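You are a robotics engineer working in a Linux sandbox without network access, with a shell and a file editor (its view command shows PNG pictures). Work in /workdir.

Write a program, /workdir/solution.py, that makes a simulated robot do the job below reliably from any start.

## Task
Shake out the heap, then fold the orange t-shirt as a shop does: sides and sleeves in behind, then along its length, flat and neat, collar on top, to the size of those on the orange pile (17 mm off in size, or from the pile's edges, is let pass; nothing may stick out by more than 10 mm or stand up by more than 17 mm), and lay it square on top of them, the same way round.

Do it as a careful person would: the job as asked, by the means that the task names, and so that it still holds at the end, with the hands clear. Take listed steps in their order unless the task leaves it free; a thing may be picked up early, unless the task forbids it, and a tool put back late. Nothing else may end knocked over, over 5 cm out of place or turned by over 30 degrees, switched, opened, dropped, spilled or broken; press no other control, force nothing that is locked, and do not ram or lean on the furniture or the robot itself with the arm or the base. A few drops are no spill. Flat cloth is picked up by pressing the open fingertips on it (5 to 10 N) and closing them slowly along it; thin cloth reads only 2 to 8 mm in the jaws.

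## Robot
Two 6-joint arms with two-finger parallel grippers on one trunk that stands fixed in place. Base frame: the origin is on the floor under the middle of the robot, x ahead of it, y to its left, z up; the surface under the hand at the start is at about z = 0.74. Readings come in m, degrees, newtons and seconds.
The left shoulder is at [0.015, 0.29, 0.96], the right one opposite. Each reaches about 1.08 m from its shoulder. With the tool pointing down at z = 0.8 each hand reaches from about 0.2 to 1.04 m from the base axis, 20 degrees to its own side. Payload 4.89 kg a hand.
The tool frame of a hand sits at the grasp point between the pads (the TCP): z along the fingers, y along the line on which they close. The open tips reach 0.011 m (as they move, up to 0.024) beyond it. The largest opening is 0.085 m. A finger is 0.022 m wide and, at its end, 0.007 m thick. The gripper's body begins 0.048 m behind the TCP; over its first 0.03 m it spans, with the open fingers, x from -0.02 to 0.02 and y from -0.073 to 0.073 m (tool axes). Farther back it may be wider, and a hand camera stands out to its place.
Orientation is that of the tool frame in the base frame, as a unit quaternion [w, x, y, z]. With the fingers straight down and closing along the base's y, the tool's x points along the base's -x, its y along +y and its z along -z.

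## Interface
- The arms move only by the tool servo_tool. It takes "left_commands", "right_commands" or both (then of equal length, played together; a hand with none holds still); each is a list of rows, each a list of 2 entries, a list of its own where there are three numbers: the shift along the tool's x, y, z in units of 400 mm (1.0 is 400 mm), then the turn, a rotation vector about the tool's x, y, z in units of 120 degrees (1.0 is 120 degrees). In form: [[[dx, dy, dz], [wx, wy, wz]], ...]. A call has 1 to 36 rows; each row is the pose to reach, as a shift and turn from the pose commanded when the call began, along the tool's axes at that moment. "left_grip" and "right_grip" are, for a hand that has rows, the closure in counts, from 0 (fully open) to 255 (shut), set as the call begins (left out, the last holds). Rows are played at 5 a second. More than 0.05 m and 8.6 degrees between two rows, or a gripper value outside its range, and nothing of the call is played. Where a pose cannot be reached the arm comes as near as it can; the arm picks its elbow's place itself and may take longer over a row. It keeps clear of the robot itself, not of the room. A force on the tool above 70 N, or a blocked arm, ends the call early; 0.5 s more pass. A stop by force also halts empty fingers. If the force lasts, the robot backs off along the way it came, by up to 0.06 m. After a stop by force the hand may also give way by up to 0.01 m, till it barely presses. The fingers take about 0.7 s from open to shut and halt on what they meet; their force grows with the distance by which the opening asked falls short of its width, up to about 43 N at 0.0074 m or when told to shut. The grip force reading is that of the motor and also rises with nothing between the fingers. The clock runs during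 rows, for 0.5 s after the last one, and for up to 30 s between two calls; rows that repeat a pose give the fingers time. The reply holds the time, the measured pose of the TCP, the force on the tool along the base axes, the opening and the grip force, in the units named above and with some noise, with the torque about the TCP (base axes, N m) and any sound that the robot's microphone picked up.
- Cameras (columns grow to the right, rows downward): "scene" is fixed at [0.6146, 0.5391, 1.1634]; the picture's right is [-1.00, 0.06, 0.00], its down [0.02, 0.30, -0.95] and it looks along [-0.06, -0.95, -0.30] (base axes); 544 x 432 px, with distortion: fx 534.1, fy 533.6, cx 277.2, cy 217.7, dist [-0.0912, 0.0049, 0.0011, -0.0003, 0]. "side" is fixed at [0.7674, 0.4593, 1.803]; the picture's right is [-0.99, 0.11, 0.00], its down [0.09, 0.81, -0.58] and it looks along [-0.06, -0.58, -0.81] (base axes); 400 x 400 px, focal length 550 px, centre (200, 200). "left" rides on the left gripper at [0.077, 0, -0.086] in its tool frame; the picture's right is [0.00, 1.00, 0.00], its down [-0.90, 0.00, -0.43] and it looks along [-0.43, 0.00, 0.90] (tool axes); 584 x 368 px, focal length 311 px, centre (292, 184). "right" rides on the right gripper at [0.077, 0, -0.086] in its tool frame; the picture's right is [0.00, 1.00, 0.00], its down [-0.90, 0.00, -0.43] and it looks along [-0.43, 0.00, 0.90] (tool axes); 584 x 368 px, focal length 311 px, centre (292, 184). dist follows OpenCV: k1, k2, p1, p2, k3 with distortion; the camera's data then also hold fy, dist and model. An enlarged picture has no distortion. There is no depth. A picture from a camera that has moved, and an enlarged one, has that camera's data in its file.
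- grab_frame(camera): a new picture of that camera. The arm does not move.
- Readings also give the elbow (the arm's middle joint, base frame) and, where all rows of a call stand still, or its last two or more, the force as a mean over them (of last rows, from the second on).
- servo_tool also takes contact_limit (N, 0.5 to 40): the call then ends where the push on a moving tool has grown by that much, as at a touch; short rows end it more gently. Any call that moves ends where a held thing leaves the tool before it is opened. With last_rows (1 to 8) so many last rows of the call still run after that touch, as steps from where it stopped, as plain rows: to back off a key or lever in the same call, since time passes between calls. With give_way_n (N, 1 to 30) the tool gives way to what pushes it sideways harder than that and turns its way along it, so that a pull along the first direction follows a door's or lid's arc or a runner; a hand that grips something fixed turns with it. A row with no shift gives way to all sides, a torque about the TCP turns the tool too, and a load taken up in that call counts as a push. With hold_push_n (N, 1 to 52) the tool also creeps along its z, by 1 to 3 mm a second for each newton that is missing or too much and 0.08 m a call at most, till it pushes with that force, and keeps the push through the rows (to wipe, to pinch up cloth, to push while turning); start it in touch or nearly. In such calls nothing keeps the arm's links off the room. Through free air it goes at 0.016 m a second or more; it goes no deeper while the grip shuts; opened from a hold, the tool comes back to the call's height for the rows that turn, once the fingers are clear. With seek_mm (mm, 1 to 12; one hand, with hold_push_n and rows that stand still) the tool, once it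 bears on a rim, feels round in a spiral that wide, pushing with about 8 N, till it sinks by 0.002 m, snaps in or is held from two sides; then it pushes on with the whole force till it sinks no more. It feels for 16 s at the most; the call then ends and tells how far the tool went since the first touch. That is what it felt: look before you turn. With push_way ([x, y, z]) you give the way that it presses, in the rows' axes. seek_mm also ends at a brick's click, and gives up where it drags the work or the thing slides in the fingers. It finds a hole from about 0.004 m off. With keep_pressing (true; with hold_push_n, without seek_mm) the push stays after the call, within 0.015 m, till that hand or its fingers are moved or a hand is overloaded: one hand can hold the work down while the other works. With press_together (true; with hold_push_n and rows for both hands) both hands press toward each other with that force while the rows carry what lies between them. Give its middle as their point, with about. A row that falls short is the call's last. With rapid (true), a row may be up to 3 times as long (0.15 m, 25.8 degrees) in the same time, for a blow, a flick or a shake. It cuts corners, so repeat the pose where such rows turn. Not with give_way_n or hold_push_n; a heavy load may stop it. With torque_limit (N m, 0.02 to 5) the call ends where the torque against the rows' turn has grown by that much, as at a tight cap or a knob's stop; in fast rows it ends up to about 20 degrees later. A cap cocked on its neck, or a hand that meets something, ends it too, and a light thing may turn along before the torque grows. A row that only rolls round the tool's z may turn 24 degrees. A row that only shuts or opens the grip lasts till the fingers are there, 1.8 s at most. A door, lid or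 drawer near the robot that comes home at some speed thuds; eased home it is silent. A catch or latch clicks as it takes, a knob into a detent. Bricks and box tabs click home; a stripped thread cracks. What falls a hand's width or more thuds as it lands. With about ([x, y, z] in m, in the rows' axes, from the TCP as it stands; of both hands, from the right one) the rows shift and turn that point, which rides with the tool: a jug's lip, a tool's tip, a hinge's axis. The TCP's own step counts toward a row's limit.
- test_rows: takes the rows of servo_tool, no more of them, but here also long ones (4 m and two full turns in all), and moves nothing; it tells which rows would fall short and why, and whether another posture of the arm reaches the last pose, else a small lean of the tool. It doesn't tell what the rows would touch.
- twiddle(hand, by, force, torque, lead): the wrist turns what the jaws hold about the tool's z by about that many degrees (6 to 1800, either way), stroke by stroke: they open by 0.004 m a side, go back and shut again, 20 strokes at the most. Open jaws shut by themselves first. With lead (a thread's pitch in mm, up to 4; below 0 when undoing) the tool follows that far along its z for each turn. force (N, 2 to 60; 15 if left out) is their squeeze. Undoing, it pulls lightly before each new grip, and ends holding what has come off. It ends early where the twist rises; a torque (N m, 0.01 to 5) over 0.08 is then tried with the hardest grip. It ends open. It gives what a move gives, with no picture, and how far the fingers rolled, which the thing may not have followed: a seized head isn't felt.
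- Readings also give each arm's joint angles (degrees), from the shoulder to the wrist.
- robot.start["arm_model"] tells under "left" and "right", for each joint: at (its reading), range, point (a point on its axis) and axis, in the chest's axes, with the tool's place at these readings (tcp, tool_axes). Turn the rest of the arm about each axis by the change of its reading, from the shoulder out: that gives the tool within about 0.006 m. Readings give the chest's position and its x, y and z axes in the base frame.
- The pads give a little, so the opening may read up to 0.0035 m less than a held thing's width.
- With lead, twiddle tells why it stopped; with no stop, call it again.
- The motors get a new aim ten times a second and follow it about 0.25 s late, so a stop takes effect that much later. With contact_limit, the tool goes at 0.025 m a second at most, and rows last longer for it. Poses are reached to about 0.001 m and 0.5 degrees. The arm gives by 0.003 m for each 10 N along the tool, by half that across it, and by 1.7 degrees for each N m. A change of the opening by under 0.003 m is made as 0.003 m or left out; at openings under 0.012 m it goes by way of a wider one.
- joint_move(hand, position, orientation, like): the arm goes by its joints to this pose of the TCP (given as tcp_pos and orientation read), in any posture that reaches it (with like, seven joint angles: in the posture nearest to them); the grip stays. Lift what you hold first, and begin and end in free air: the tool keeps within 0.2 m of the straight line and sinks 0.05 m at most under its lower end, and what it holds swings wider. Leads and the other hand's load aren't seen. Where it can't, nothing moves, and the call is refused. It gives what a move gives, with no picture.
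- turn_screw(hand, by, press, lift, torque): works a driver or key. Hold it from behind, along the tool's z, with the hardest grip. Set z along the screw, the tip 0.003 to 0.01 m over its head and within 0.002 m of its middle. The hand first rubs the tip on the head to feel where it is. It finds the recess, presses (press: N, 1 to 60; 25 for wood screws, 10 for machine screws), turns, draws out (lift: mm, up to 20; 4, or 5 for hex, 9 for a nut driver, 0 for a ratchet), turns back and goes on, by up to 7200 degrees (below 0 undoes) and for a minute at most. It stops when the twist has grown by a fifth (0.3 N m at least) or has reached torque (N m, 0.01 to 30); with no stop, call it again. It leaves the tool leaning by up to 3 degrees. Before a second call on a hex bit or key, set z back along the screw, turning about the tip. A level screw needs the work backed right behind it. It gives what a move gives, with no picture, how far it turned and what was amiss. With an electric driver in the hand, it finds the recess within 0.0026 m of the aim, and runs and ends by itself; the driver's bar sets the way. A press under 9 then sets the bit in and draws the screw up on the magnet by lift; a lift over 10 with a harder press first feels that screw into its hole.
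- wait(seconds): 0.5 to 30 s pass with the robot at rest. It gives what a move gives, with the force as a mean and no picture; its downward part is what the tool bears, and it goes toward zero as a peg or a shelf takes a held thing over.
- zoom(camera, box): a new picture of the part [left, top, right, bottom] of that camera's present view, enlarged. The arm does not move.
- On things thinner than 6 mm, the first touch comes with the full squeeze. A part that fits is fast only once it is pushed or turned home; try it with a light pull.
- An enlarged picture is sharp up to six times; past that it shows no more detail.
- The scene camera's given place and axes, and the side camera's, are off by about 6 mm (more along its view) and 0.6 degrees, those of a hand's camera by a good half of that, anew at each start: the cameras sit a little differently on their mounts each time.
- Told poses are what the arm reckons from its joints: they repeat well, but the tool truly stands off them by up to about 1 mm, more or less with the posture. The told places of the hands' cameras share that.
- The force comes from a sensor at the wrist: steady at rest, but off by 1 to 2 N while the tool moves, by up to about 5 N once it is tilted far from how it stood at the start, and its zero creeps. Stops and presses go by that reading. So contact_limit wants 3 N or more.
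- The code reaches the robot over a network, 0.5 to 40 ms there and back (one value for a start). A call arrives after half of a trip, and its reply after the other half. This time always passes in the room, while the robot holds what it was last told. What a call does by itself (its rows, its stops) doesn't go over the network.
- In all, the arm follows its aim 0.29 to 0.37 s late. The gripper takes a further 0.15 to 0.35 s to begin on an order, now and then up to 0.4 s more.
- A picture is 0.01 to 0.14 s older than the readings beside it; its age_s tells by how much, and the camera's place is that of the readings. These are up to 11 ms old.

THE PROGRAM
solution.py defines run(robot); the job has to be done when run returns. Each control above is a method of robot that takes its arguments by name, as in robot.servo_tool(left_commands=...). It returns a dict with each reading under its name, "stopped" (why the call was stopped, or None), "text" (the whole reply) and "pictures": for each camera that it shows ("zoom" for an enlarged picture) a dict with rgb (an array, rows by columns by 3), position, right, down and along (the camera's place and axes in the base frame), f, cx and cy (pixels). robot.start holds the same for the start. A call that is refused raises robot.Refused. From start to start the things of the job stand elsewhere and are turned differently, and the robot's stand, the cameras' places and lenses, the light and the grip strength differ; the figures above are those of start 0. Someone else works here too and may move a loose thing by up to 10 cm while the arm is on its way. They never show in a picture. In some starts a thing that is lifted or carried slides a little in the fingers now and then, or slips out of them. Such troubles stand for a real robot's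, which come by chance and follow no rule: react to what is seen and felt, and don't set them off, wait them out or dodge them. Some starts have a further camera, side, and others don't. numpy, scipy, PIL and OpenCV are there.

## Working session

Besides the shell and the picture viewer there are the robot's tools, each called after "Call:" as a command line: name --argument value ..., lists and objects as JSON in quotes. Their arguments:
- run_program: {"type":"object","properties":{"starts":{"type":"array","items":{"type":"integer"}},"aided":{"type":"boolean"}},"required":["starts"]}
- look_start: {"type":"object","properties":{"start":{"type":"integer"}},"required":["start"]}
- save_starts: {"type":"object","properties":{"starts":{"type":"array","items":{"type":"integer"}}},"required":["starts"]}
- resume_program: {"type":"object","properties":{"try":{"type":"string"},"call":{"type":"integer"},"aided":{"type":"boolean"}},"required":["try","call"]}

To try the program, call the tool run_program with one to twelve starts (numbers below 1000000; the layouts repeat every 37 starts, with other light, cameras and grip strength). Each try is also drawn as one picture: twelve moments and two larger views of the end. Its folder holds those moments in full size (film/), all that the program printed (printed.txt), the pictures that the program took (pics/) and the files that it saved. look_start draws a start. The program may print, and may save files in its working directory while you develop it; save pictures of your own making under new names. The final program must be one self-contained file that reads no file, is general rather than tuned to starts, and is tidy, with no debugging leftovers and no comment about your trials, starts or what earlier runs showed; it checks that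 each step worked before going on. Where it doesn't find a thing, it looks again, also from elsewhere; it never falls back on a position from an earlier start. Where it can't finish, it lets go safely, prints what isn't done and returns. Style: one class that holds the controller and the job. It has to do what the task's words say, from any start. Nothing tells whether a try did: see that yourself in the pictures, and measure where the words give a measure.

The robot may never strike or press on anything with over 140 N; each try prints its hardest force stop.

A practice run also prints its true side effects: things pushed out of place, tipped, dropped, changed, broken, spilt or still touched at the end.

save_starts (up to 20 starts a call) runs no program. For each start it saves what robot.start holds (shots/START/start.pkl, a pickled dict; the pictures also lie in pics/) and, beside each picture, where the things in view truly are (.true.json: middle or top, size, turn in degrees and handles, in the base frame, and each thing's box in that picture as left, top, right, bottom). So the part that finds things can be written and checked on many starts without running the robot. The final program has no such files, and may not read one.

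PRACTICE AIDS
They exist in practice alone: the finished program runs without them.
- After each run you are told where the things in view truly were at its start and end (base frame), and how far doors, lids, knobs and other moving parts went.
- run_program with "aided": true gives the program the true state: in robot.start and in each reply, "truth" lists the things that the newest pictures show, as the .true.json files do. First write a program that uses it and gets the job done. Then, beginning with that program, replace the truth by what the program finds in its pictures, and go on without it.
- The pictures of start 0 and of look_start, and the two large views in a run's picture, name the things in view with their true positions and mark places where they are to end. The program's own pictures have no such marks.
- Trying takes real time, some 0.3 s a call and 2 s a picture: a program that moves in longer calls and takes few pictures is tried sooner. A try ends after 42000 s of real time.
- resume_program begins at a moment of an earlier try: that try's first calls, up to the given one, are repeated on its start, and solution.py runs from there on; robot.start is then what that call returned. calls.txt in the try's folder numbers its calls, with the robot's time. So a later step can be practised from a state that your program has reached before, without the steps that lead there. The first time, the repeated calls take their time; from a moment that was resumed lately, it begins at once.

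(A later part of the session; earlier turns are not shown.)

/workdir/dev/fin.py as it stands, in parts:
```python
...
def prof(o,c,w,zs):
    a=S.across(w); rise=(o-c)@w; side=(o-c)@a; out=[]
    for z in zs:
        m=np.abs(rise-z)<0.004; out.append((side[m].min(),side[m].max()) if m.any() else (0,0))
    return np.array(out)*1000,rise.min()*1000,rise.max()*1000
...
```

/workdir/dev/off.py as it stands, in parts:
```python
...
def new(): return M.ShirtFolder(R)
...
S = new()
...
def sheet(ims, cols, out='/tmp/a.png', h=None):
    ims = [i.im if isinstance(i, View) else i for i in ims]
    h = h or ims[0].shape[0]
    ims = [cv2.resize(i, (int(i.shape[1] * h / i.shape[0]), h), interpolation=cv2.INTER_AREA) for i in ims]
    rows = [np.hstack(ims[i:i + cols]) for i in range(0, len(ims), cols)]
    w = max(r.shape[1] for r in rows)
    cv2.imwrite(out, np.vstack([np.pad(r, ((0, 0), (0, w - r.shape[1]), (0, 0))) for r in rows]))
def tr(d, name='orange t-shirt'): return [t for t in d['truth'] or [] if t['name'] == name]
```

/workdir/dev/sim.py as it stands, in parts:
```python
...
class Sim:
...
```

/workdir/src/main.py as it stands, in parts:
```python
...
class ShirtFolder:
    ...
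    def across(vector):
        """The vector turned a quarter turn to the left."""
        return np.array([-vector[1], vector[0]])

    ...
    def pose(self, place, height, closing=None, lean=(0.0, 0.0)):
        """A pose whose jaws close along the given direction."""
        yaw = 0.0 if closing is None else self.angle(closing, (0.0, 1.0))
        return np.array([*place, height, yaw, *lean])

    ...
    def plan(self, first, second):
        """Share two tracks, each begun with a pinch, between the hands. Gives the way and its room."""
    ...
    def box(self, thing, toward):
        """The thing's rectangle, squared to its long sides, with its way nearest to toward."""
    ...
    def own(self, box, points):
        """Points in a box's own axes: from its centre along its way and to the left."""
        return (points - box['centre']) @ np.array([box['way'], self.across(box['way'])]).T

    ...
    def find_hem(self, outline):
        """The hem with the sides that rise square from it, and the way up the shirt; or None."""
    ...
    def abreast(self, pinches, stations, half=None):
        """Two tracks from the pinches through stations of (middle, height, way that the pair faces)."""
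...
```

View /tmp/a1.png

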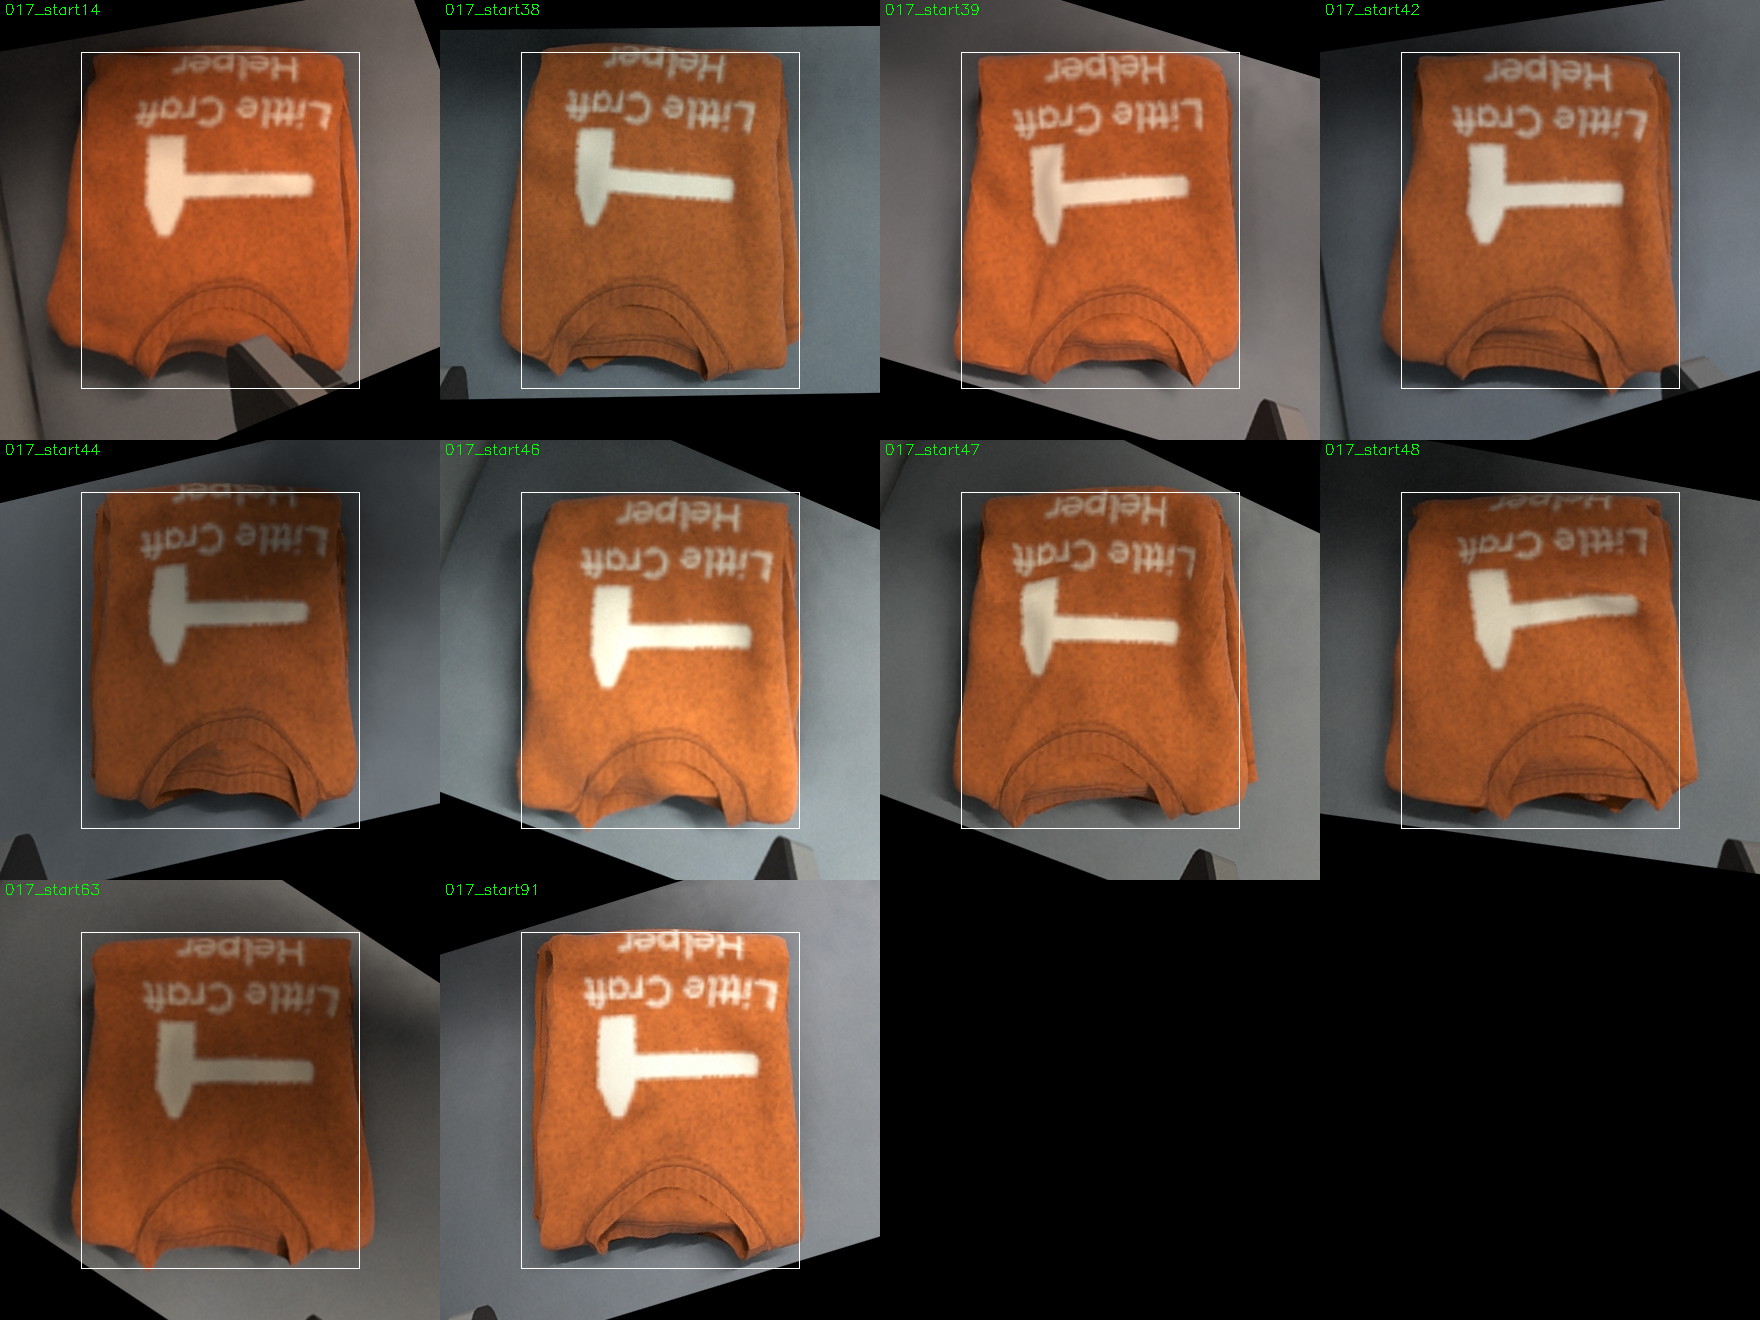

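View /tmp/a.png

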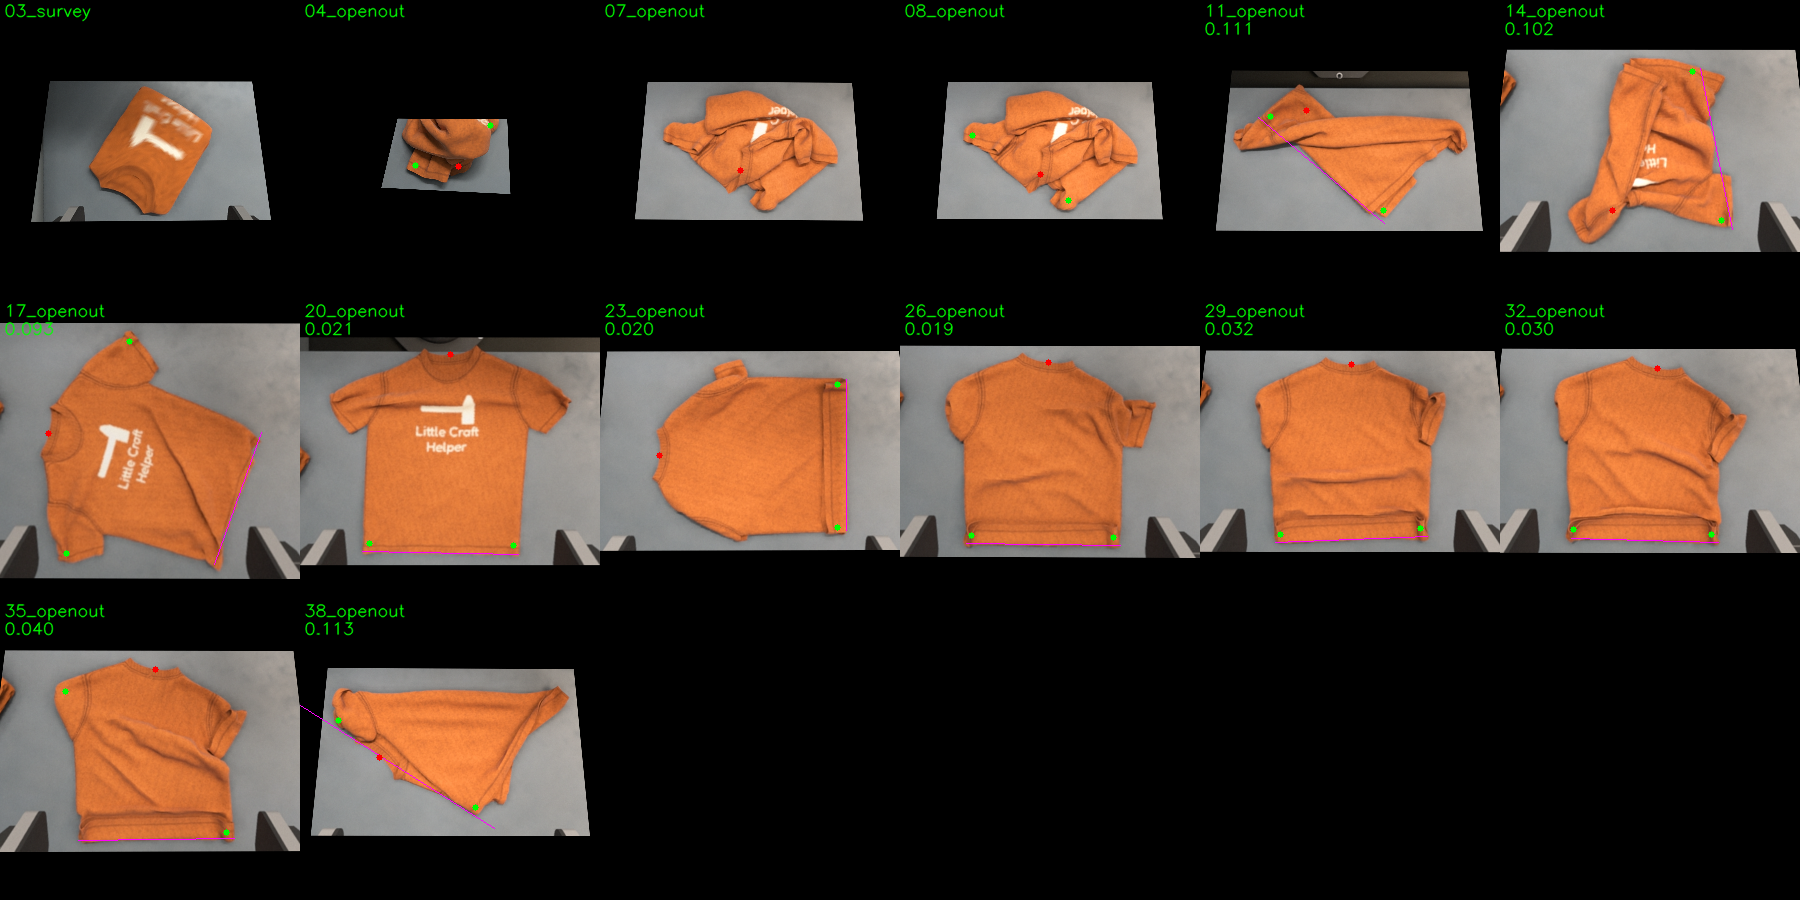

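```bash
cd /workdir; cat > dev/hang.py <<'E'
import cv2,glob,numpy as np,sys
sys.path.insert(0,'/workdir/dev')
from off import sheet
ims=[]
for r in sorted(sum((glob.glob('/workdir/runs/'+g) for g in sys.argv[1].split(',')),[])):
    f=sorted(glob.glob(r+'/*_scene.png'))
    if len(f)<2: continue
    im=cv2.imread(f[0]); b,g,rr=cv2.split(im.astype(int)); m=((rr-b)>0.3*(rr+g+b+20)).astype(np.uint8); m=cv2.morphologyEx(m,cv2.MORPH_OPEN,np.ones((3,3)))
    ys,xs=np.nonzero(m); y0=int(ys.min()); x0=int(np.median(xs[ys<y0+30]))
    c=cv2.getRectSubPix(im,(180,220),(x0,y0+60)); c=cv2.resize(c,None,fx=2,fy=2,interpolation=cv2.INTER_CUBIC); cv2.putText(c,r[-11:],(4,14),0,0.5,(0,255,0)); ims.append(c)
sheet(ims,5,'/tmp/a1.png')
E
python3 dev/hang.py '017_*'; python3 dev/ends4.py '014_*'; grep -A14 'look_at_bundle' runs/017_start48/log.txt | cut -c1-230 | sed -n 2,30p; grep 'move_bundle' runs/017_start48/log.txt | cut -c1-230 | head -14
```

```text
014_start104 w [178 182 184 183 183] | -112 109  -93 92 box 221 185 turn -0.9 jut 1 top [-2]
014_start50 w [160 168 175 181 181] | -112 119  -97 85 box 227 182 turn -3.3 jut 1 top [39]
014_start51 w [167 171 174 172 173] | -111 118  -87 87 box 229 176 turn 0.2 jut 3 top [54]
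014_start77 w [167 168 174 184 182] | -114 123  -88 96 box 233 184 turn 2.8 jut 3 top [35]
014_start82 w [168 171 173 169 170] | -107 112  -86 88 box 220 174 turn 1.2 jut 3 top [49]
014_start90 w [203 205 211 204 200] | -137 97  -83 127 box 234 211 turn -0.7 jut 5 top [39]
saved 20_look_lookatbundle call 108 [([[0.826, 0.042, 0.758], [0.806, 0.029, 0.754], [0.718, 0.037, 0.754], [0.708, 0.092, 0.751]], [0.816, 0.048, 0.761], 0.23, 0.785)]
= box {'area': 0.0314, 'middle': [0.7243, 0.0361], 'height': 0.015, 'print area': 0.0049, 'emblem': [0.7073, 0.0311], 'emblem area': 0.0026, 'centre': [0.7257, 0.0362], 'way': [0.9998, 0.0203], 'length': 0.2054, 'width': 0.1638, '
= look_at_bundle {'area': 0.0314, 'middle': [0.7243, 0.0361], 'height': 0.015, 'print area': 0.0049, 'emblem': [0.7073, 0.0311], 'emblem area': 0.0026, 'centre': [0.7257, 0.0362], 'way': [0.9998, 0.0203], 'length': 0.2054, 'width'
#109 [put_on_pile>measure_pile>look>look>view>travel] t=161.3 real=4545 l [0.47, 0.379, 1.066] o0.0853 F[0.4, 0.0, -0.1] r [0.488, -0.406, 1.033] o0.0853 F[0.3, 0.5, 0.3] 
#111 [put_on_pile>measure_pile>look>look>view>travel] t=162.7 real=4549 l [0.47, 0.38, 1.066] o0.0853 F[0.6, 0.4, 0.6] r [0.481, -0.404, 1.083] o0.0853 F[-0.1, 0.6, 0.2] 
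saved 21_look_putonpile call 113 [([[0.826, 0.042, 0.758], [0.806, 0.029, 0.754], [0.718, 0.037, 0.754], [0.708, 0.092, 0.751]], [0.816, 0.048, 0.761], 0.23, 0.785)]
= box {'area': 0.0375, 'middle': [0.4927, -0.4003], 'height': 0.025, 'print area': 0.0035, 'emblem': [0.4702, -0.4169], 'emblem area': 0.0032, 'centre': [0.4944, -0.3995], 'way': [0.985, 0.1725], 'length': 0.2213, 'width': 0.1842,
= box {'area': 0.0375, 'middle': [0.4927, -0.4003], 'height': 0.025, 'print area': 0.0035, 'emblem': [0.4702, -0.4169], 'emblem area': 0.0032, 'centre': [0.4944, -0.3995], 'way': [0.985, 0.1725], 'length': 0.2213, 'width': 0.1842,
= plan 0.0357
#114 [put_on_pile>move_bundle>pinch>travel] t=166.8 real=4561 l [0.638, 0.106, 0.881] o0.0500 F[0.2, -0.5, 0.6] r [0.635, -0.022, 0.881] o0.0500 F[0.3, 0.2, 0.0] 
saved 22_hover call 115 [([[0.826, 0.042, 0.758], [0.806, 0.029, 0.754], [0.718, 0.037, 0.754], [0.708, 0.092, 0.751]], [0.816, 0.048, 0.761], 0.23, 0.785)]
saved 23_hover call 116 [([[0.826, 0.042, 0.758], [0.806, 0.029, 0.754], [0.718, 0.037, 0.754], [0.708, 0.092, 0.751]], [0.816, 0.048, 0.761], 0.23, 0.785)]
#117 [put_on_pile>move_bundle>pinch] t=168.1 real=4566 l [0.635, 0.106, 0.821] o0.0500 F[0.7, -0.2, 0.1] r [0.636, -0.023, 0.823] o0.0500 F[0.2, 0.6, 0.3] 
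#118 [put_on_pile>move_bundle>pinch] t=169.0 real=4582 l [0.637, 0.106, 0.785] o0.0500 F[0.4, -0.2, 1.3] r [0.635, -0.022, 0.786] o0.0500 F[0.5, 0.8, 0.4] 
#119 [put_on_pile>move_bundle>pinch] t=170.2 real=4638 l [0.637, 0.104, 0.769] o0.0508 F[0.4, 0.2, 6.7] r [0.637, -0.023, 0.768] o0.0512 F[0.8, 0.8, 6.6] 
#120 [put_on_pile>move_bundle>pinch] t=173.1 real=4787 l [0.637, 0.104, 0.772] o0.0080 F[1.9, -0.8, 7.9] r [0.636, -0.023, 0.772] o0.0064 F[-0.3, 0.7, 6.6] 
= pinch True
#114 [put_on_pile>move_bundle>pinch>travel] t=166.8 real=4561 l [0.638, 0.106, 0.881] o0.0500 F[0.2, -0.5, 0.6] r [0.635, -0.022, 0.881] o0.0500 F[0.3, 0.2, 0.0] 
#117 [put_on_pile>move_bundle>pinch] t=168.1 real=4566 l [0.635, 0.106, 0.821] o0.0500 F[0.7, -0.2, 0.1] r [0.636, -0.023, 0.823] o0.0500 F[0.2, 0.6, 0.3] 
#118 [put_on_pile>move_bundle>pinch] t=169.0 real=4582 l [0.637, 0.106, 0.785] o0.0500 F[0.4, -0.2, 1.3] r [0.635, -0.022, 0.786] o0.0500 F[0.5, 0.8, 0.4] 
#119 [put_on_pile>move_bundle>pinch] t=170.2 real=4638 l [0.637, 0.104, 0.769] o0.0508 F[0.4, 0.2, 6.7] r [0.637, -0.023, 0.768] o0.0512 F[0.8, 0.8, 6.6] 
#120 [put_on_pile>move_bundle>pinch] t=173.1 real=4787 l [0.637, 0.104, 0.772] o0.0080 F[1.9, -0.8, 7.9] r [0.636, -0.023, 0.772] o0.0064 F[-0.3, 0.7, 6.6] 
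#121 [put_on_pile>move_bundle>carry>carry] t=178.9 real=5031 l [0.617, -0.305, 1.051] o0.0076 F[0.9, -0.3, 0.3] r [0.642, -0.432, 1.055] o0.0056 F[0.2, 0.9, -0.3] 
#123 [put_on_pile>move_bundle>carry>carry] t=182.7 real=5227 l [0.4, -0.344, 0.829] o0.0076 F[0.3, -0.6, 0.2] r [0.421, -0.468, 0.831] o0.0056 F[0.8, 0.6, -0.3] 
#124 [put_on_pile>move_bundle] t=184.1 real=5322 l [0.4, -0.344, 0.818] o0.0076 F[1.0, -0.8, 2.0] r [0.42, -0.468, 0.819] o0.0056 F[-0.1, 0.9, 0.3] STOP stopped in row 1 (left hand): the force on the tool changed by as much as was
#125 [put_on_pile>move_bundle>let_go] t=185.4 real=5389 l [0.399, -0.344, 0.818] o0.0265 F[0.1, -0.4, 0.9] r [0.421, -0.468, 0.819] o0.0256 F[0.0, 0.4, -0.1] 
#126 [put_on_pile>move_bundle>let_go] t=187.0 real=5444 l [0.399, -0.332, 0.925] o0.0504 F[0.3, -0.4, 0.1] r [0.42, -0.46, 0.927] o0.0496 F[0.3, 0.5, -0.7] 
= move_bundle True
#132 [finish>take_back>move_bundle>pinch>travel] t=198.2 real=5478 l [0.379, -0.35, 0.922] o0.0504 F[0.0, -0.1, 0.9] r [0.402, -0.474, 0.923] o0.0504 F[0.5, 0.5, 0.1] 
#135 [finish>take_back>move_bundle>pinch] t=199.5 real=5484 l [0.382, -0.349, 0.862] o0.0504 F[0.6, -0.9, 0.7] r [0.402, -0.474, 0.862] o0.0504 F[0.4, 0.6, -0.1] 
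#136 [finish>take_back>move_bundle>pinch] t=200.5 real=5503 l [0.38, -0.349, 0.826] o0.0504 F[0.3, -0.8, 0.8] r [0.402, -0.474, 0.827] o0.0504 F[0.4, 0.8, -0.3] 
```

View /tmp/a1.png

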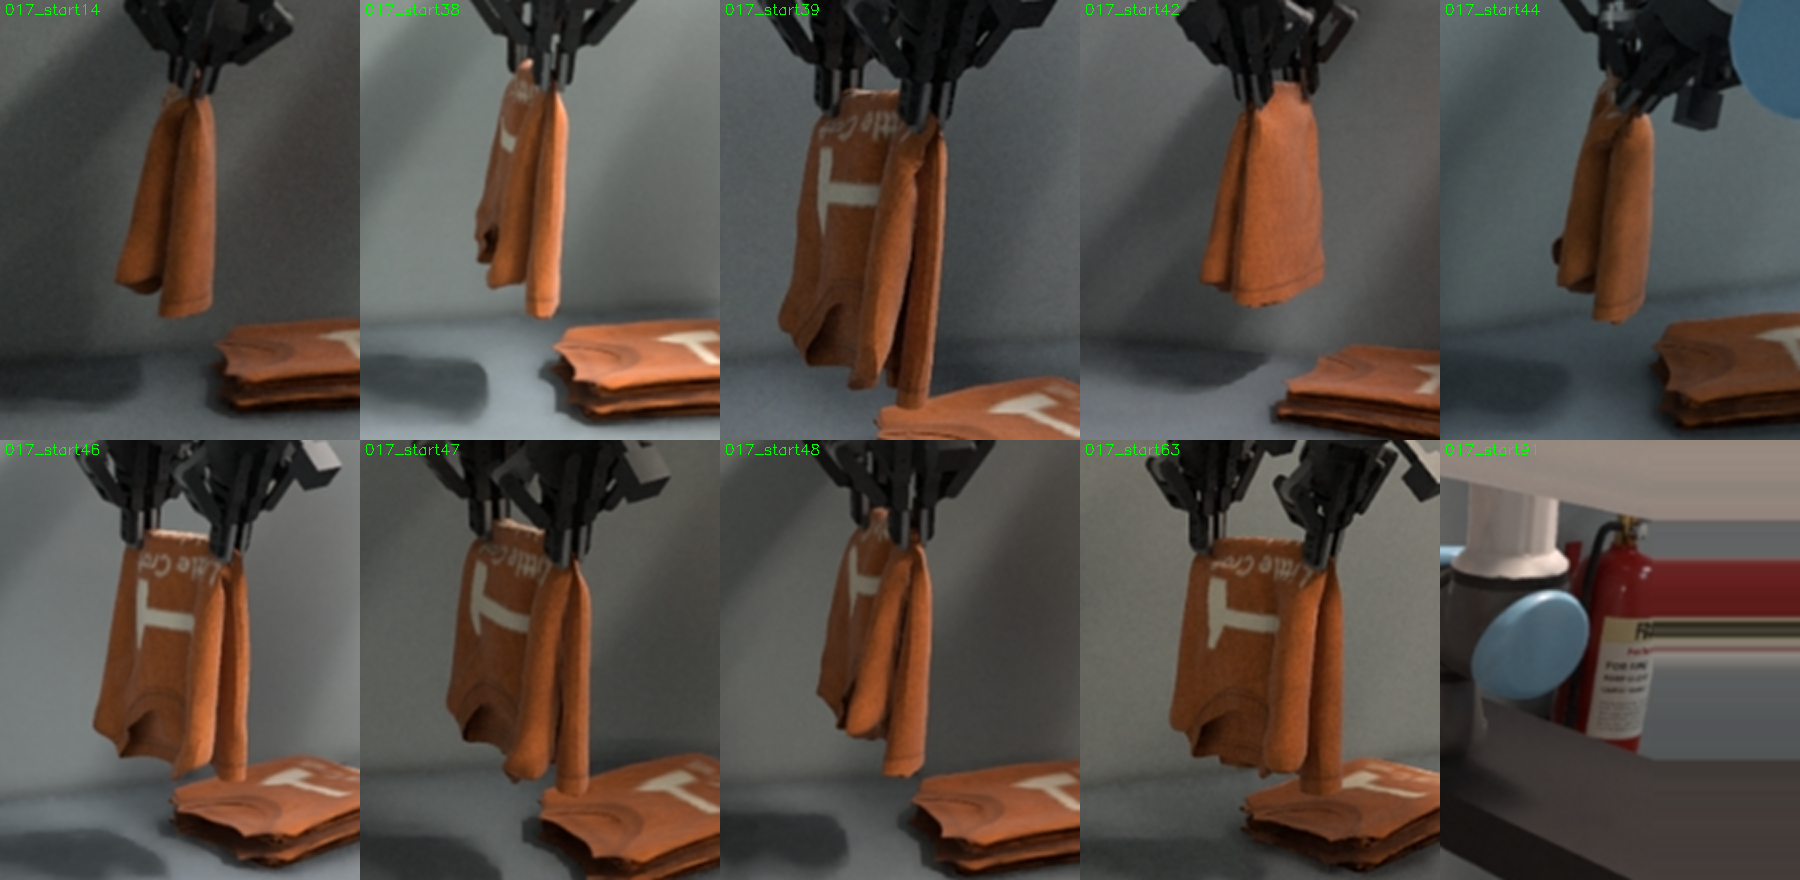

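View /tmp/a.png

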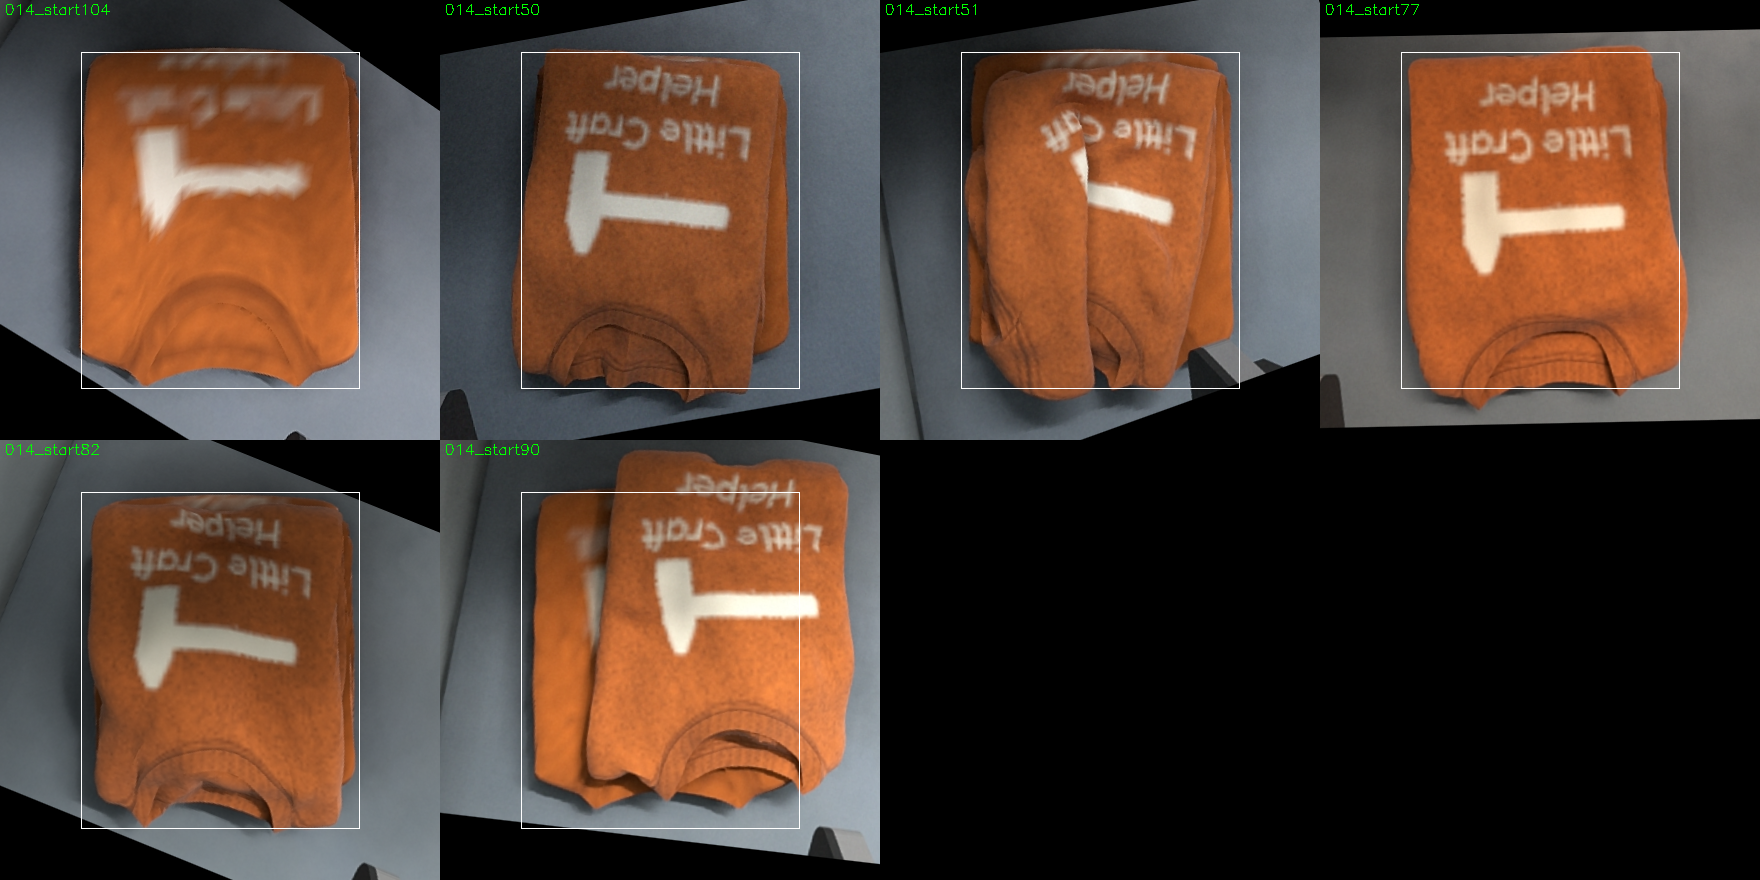

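```bash
cd /workdir; cat > dev/fl.py <<'E'
import sys; sys.path.insert(0,'/workdir/dev')
from off import *
from fin import prof
import os
np.set_printoptions(linewidth=200)
rows=[]
for r in sorted(sum((glob.glob('/workdir/runs/'+g) for g in sys.argv[1].split(',')),[])):
    fs=sorted(glob.glob(r+'/*look_*.pkl'),key=lambda f:int(os.path.basename(f).split('_')[0]))
    for i,f in enumerate(fs):
        if 'lookatbundle' not in f or 'foldsides' not in fs[i-1] or i+2>=len(fs) or not ('finish' in fs[i+2] or 'putonpile' in fs[i+2]): continue
        df,d0,d1,d2=map(load,(fs[i-3],fs[i-1],f,fs[i+2])); b=S.box(d0['thing'],np.array([1.,0])); w=b['way']; P=d2['pile']
        e,_,_=prof(d0['thing']['outline'],b['centre'],w,[-.18,-.14,-.07,0,.1,.18]); g,lo,hi=prof(d2['thing']['outline'],P['centre'],P['way'],[-.085,-.04,0,.04,.07])
        t=tr(d0); cuffs=(S.own(b,np.array(t[0]['own_corners'])[2:,:2])[:,1]*1e3).round() if t else 0
        hem=S.find_hem(df['thing']['outline']); hw=np.linalg.norm(hem['ends'][0]-hem['ends'][1]); span=np.ptp(df['thing']['outline']@S.across(hem['up']))
        print(os.path.basename(r).ljust(12),'nominal %.0f'%(P['body width']*1e3),'flat %.0f %.0f'%(hw*1e3,span*1e3),'strip',np.diff(e).ravel().round().astype(int),'L %.0f'%(b['length']*1e3),'cuffs',cuffs,'laid',np.diff(g).ravel().round().astype(int),'%.0f %.0f'%(lo,hi),'mid',g.mean(1).round().astype(int))
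        rows.append(np.r_[np.diff(e).ravel(),np.diff(g).ravel()[[0,-1]]])
R=np.array(rows); print(R.mean(0).round(1),R.std(0).round(1)); print(np.corrcoef(R.T)[-2:].round(2))
E
python3 dev/fl.py '015_*'; python3 dev/fl.py '017_*'; python3 dev/fl.py '013_*,012_*'
```

```text
015_start15  nominal 180 flat 311 401 strip [155 155 152 156 156 155] L 437 cuffs [-30.   3.] laid [166 170 180 188 189] -110 114 mid [ 0 -1 -1 -3 -3]
015_start18  nominal 181 flat 319 403 strip [163 164 164 167 160 150] L 446 cuffs [-10.  43.] laid [172 180 186 189 194] -110 112 mid [ -4  -6  -8  -9 -11]
015_start19  nominal 183 flat 316 413 strip [156 155 155 160 165 157] L 448 cuffs [-26.  17.] laid [166 176 183 189 190] -111 101 mid [2 6 8 9 9]
015_start20  nominal 183 flat 315 418 strip [156 158 158 166 169 164] L 446 cuffs [-34.  -2.] laid [167 174 181 184 183] -110 106 mid [3 3 1 0 0]
015_start21  nominal 181 flat 316 421 strip [158 158 156 156 161 159] L 447 cuffs [-33.  18.] laid [168 178 186 186 189] -110 112 mid [ 1 -2 -1 -1 -3]
015_start22  nominal 181 flat 295 396 strip [163 164 160 158 160 156] L 443 cuffs [-25.  21.] laid [170 176 181 185 189] -112 113 mid [-2 -3 -5 -3  0]
015_start23  nominal 181 flat 313 392 strip [151 152 154 158 163 157] L 444 cuffs [-32.   3.] laid [167 169 174 177 171] -109 117 mid [0 0 1 1 2]
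015_start24  nominal 181 flat 307 393 strip [160 162 160 162 162 160] L 446 cuffs [-34.  46.] laid [166 173 180 182 182] -110 113 mid [-1  2  5  7  7]
015_start25  nominal 181 flat 317 412 strip [156 156 154 160 165 160] L 446 cuffs [-10.  14.] laid [164 173 180 182 180] -110 99 mid [ 1 -2 -4 -5 -3]
015_start27  nominal 181 flat 304 402 strip [150 153 157 160 162 155] L 441 cuffs [-23.  12.] laid [169 174 181 182 188] -112 114 mid [1 3 5 5 5]
015_start28  nominal 181 flat 310 416 strip [160 161 154 155 158 146] L 437 cuffs [-26.  33.] laid [167 173 181 182 188] -107 122 mid [ 1  0 -2 -4 -8]
[157.1 157.9 156.7 159.8 161.9 156.3 167.4 185.5] [4.1 4.1 3.2 3.7 3.4 4.7 2.  6.1]
[[ 0.48  0.53  0.7   0.32 -0.37 -0.42  1.    0.54]
 [ 0.52  0.5   0.32  0.05 -0.44 -0.47  0.54  1.  ]]
017_start14  nominal 181 flat 311 394 strip [167 167 160 158 159 151] L 433 cuffs [-28.  56.] laid [170 185 191 198 199] -109 107 mid [ -2  -4  -5 -11 -14]
017_start38  nominal 180 flat 311 418 strip [162 162 156 159 159 150] L 441 cuffs [-21.  27.] laid [167 177 187 194 198] -109 106 mid [-3 -5 -6 -7 -7]
017_start39  nominal 181 flat 306 423 strip [171 168 162 161 159 147] L 445 cuffs [-20.  45.] laid [165 168 176 181 184] -109 107 mid [ 2  1 -1 -1 -3]
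017_start42  nominal 180 flat 313 413 strip [156 155 153 153 156 152] L 441 cuffs [-22.  14.] laid [167 168 180 188 195] -109 113 mid [-1  0 -5 -8 -8]
017_start44  nominal 181 flat 313 400 strip [151 152 150 154 157 145] L 442 cuffs [-31.  -0.] laid [162 166 169 170 172] -110 104 mid [-2 -1 -1 -1  1]
017_start46  nominal 182 flat 315 417 strip [162 161 156 156 157 150] L 444 cuffs [-42.  27.] laid [165 174 178 175 182] -107 108 mid [ 2 -1  0 -1 -4]
017_start47  nominal 183 flat 317 415 strip [163 160 158 158 159 155] L 444 cuffs [-45.  23.] laid [165 174 182 192 199] -111 107 mid [2 3 4 2 2]
017_start48  nominal 182 flat 305 397 strip [170 169 164 159 155 150] L 449 cuffs [ 3. 47.] laid [172 179 189 197 205] -108 103 mid [-1 -3 -2  0  0]
017_start63  nominal 183 flat 320 416 strip [164 164 161 161 164 154] L 452 cuffs [-45.   6.] laid [169 173 186 193 199] -107 107 mid [0 0 0 2 1]
017_start91  nominal 181 flat 311 422 strip [161 156 155 155 156 147] L 446 cuffs [-36.  21.] laid [166 166 169 172 173] -110 105 mid [ 0 -1 -1  0  1]
[162.8 161.4 157.6 157.5 158.1 150.1 166.7 190.5] [ 5.6  5.5  4.   2.6  2.3  3.   2.7 11.1]
[[0.58 0.69 0.72 0.43 0.02 0.43 1.   0.79]
 [0.5  0.6  0.65 0.53 0.26 0.75 0.79 1.  ]]
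nan nan/workdir/dev/fl.py:17: RuntimeWarning: Mean of empty slice.
  R=np.array(rows); print(R.mean(0).round(1),R.std(0).round(1)); print(np.corrcoef(R.T)[-2:].round(2))
numpy/_core/_methods.py:144: RuntimeWarning: invalid value encountered in scalar divide
  ret = ret.dtype.type(ret / rcount)
numpy/_core/_methods.py:222: RuntimeWarning: Degrees of freedom <= 0 for slice
  ret = _var(a, axis=axis, dtype=dtype, out=out, ddof=ddof,
numpy/_core/_methods.py:180: RuntimeWarning: invalid value encountered in divide
  arrmean = um.true_divide(arrmean, div, out=arrmean,
numpy/_core/_methods.py:214: RuntimeWarning: invalid value encountered in scalar divide
  ret = ret.dtype.type(ret / rcount)
numpy/lib/_function_base_impl.py:571: RuntimeWarning: Mean of empty slice.
  avg = a.mean(axis, **keepdims_kw)
numpy/_core/_methods.py:136: RuntimeWarning: invalid value encountered in divide
  ret = um.true_divide(
numpy/lib/_function_base_impl.py:3057: RuntimeWarning: Degrees of freedom <= 0 for slice
  c = cov(x, y, rowvar, dtype=dtype)
numpy/lib/_function_base_impl.py:2914: RuntimeWarning: divide by zero encountered in divide
  c *= np.true_divide(1, fact)
numpy/lib/_function_base_impl.py:2914: RuntimeWarning: invalid value encountered in multiply
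  c *= np.true_divide(1, fact)
Traceback (most recent call last):
  File "/workdir/dev/fl.py", line 17, in <module>
    R=np.array(rows); print(R.mean(0).round(1),R.std(0).round(1)); print(np.corrcoef(R.T)[-2:].round(2))
                                                                         ~~~~~~~~~~~~~~~~^^^^^
IndexError: invalid index to scalar variable.
```

```bash
cd /workdir; cat > dev/room.py <<'E'
import sys; sys.path.insert(0,'/workdir/dev')
from sim import *
from multiprocessing import Pool
def go(n):
    r=Sim(n); s=off.new(); s.wall=r.wall+0.008; s.pile={'top':0.034,'length':0.222}; y=np.clip(r.pile[:,1].max()+0.28,0.04,0.25); out=[]
    for half,tilts in ((0.063,(24,14)),(0.05,(24,14)),(0.05,(28,10)),(0.04,(30,8))):
        way=np.array([1.,0]); b={'way':way,'base':0,'fold':[np.array([0.62,y+k*half]) for k in (1,-1)]}
        centre,collar,base=r.pc,r.pw,0.034; clear=0.294
        middle,end=np.mean(b['fold'],0)+0.008*way,centre-collar*(0.111-0.025)
        st=[(middle+0.05*way,0.1,way),(middle+0.1*way,clear,way),(end+0.222*collar,clear,collar)]+[(end+a*collar,base+h,collar) for a,h in ((0.13,0.145),(0.03,0.05),(0.0,0.034))]
        p=[s.pose(q+0.008*way,0.008,way,t*s.across(way)) for q,t in zip(b['fold'],tilts)]
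        poses,room=s.plan(*s.abreast(p,st)); out.append('%4.0f (%2.0f %2.0f)'%(room*1e3,*[np.linalg.norm(poses[-1][h][4:]) for h in H]))
    return 'L%-2d '%n+' '.join(out)+'  wall gap %.0f'%((r.pile[:,1].min()-r.wall)*1e3)
if __name__=='__main__':
    with Pool(2) as p: print('\n'.join(p.map(go,range(37))))
E
OMP_NUM_THREADS=1 python3 dev/room.py
```

```text
L0    35 (24 16)   26 (24 14)   38 (28 14)   29 (30 12)  wall gap 84
L1    55 (24 14)   30 (24 14)   50 (28 10)   39 (30  8)  wall gap 170
L2    49 (24 14)   30 (24 14)   42 (28 10)   38 (30  8)  wall gap 221
L3    49 (24 14)   30 (24 14)   42 (28 10)   39 (30  8)  wall gap 215
L4    47 (24 14)   30 (24 14)   43 (28 10)   39 (30  8)  wall gap 115
L5    30 (24 14)   19 (24 14)   20 (28 10)   23 (30  8)  wall gap 64
L6    47 (24 14)   28 (24 14)   36 (28 10)   25 (30  8)  wall gap 105
L7    36 (24 14)   20 (24 14)   40 (28 10)   38 (30  8)  wall gap 134
L8   -25 (62 14)  -38 (62 14)  -38 (62 10)  -47 (62  8)  wall gap 49
L9    20 (26 17)   21 (27 13)   16 (28 16)   20 (30 14)  wall gap 61
L10   20 (24 19)   19 (28 16)   16 (28 20)   12 (30 18)  wall gap 80
L11   37 (24 18)   30 (24 14)   39 (28 14)   29 (30 12)  wall gap 86
L12   46 (24 14)   30 (24 14)   48 (28 10)   38 (30  8)  wall gap 130
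L13   31 (24 14)   30 (24 14)   38 (28 10)   32 (30  8)  wall gap 119
L14   20 (24 20)   19 (24 16)   18 (28 16)   19 (30 14)  wall gap 51
L15   38 (24 16)   25 (24 14)   34 (28 14)   24 (30 12)  wall gap 96
L16   20 (29 25)   25 (30 20)   14 (28 20)   14 (30 18)  wall gap 47
L17   48 (24 14)   30 (24 14)   47 (28 10)   38 (30  8)  wall gap 194
L18   52 (24 14)   30 (24 14)   45 (28 10)   39 (30  8)  wall gap 228
L19   20 (28 20)   20 (29 18)   18 (32 18)   17 (32 17)  wall gap 65
L20   14 (24 14)   20 (27 11)   30 (28 10)   35 (30  8)  wall gap 125
L21   44 (24 14)   29 (24 14)   47 (28 10)   36 (30  8)  wall gap 202
L22   31 (24 14)   19 (24 14)   42 (28 10)   38 (30  8)  wall gap 86
L23   55 (24 14)   30 (24 14)   50 (28 10)   39 (30  8)  wall gap 203
L24   55 (24 14)   30 (24 14)   50 (28 10)   39 (30  8)  wall gap 140
L25   33 (24 18)   29 (24 14)   38 (28 14)   28 (30 12)  wall gap 94
L26   13 (39  3)   20 (43  4)   25 (35  8)   16 (36  8)  wall gap 100
L27   55 (24 14)   30 (24 14)   50 (28 10)   39 (30  8)  wall gap 194
L28   38 (24 14)   25 (24 14)   34 (28 10)   24 (30  8)  wall gap 102
L29   17 (44 22)   20 (31 19)   20 (39 18)   21 (36 16)  wall gap 48
L30   16 (37 22)   20 (31 18)   22 (38 18)   20 (36 16)  wall gap 60
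L31   48 (24 14)   28 (24 14)   41 (28 10)   30 (30  8)  wall gap 139
L32   20 (29 28)   19 (30 22)   21 (28 18)   14 (30 16)  wall gap 45
L33   48 (24 14)   30 (24 14)   46 (28 10)   38 (30  8)  wall gap 150
L34   19 (29 10)   20 (34  8)   20 (29  9)   15 (30  8)  wall gap 119
L35   51 (24 14)   30 (24 14)   44 (28 10)   39 (30  8)  wall gap 193
L36   36 (24 14)   21 (24 14)   48 (28 10)   38 (30  8)  wall gap 117
```

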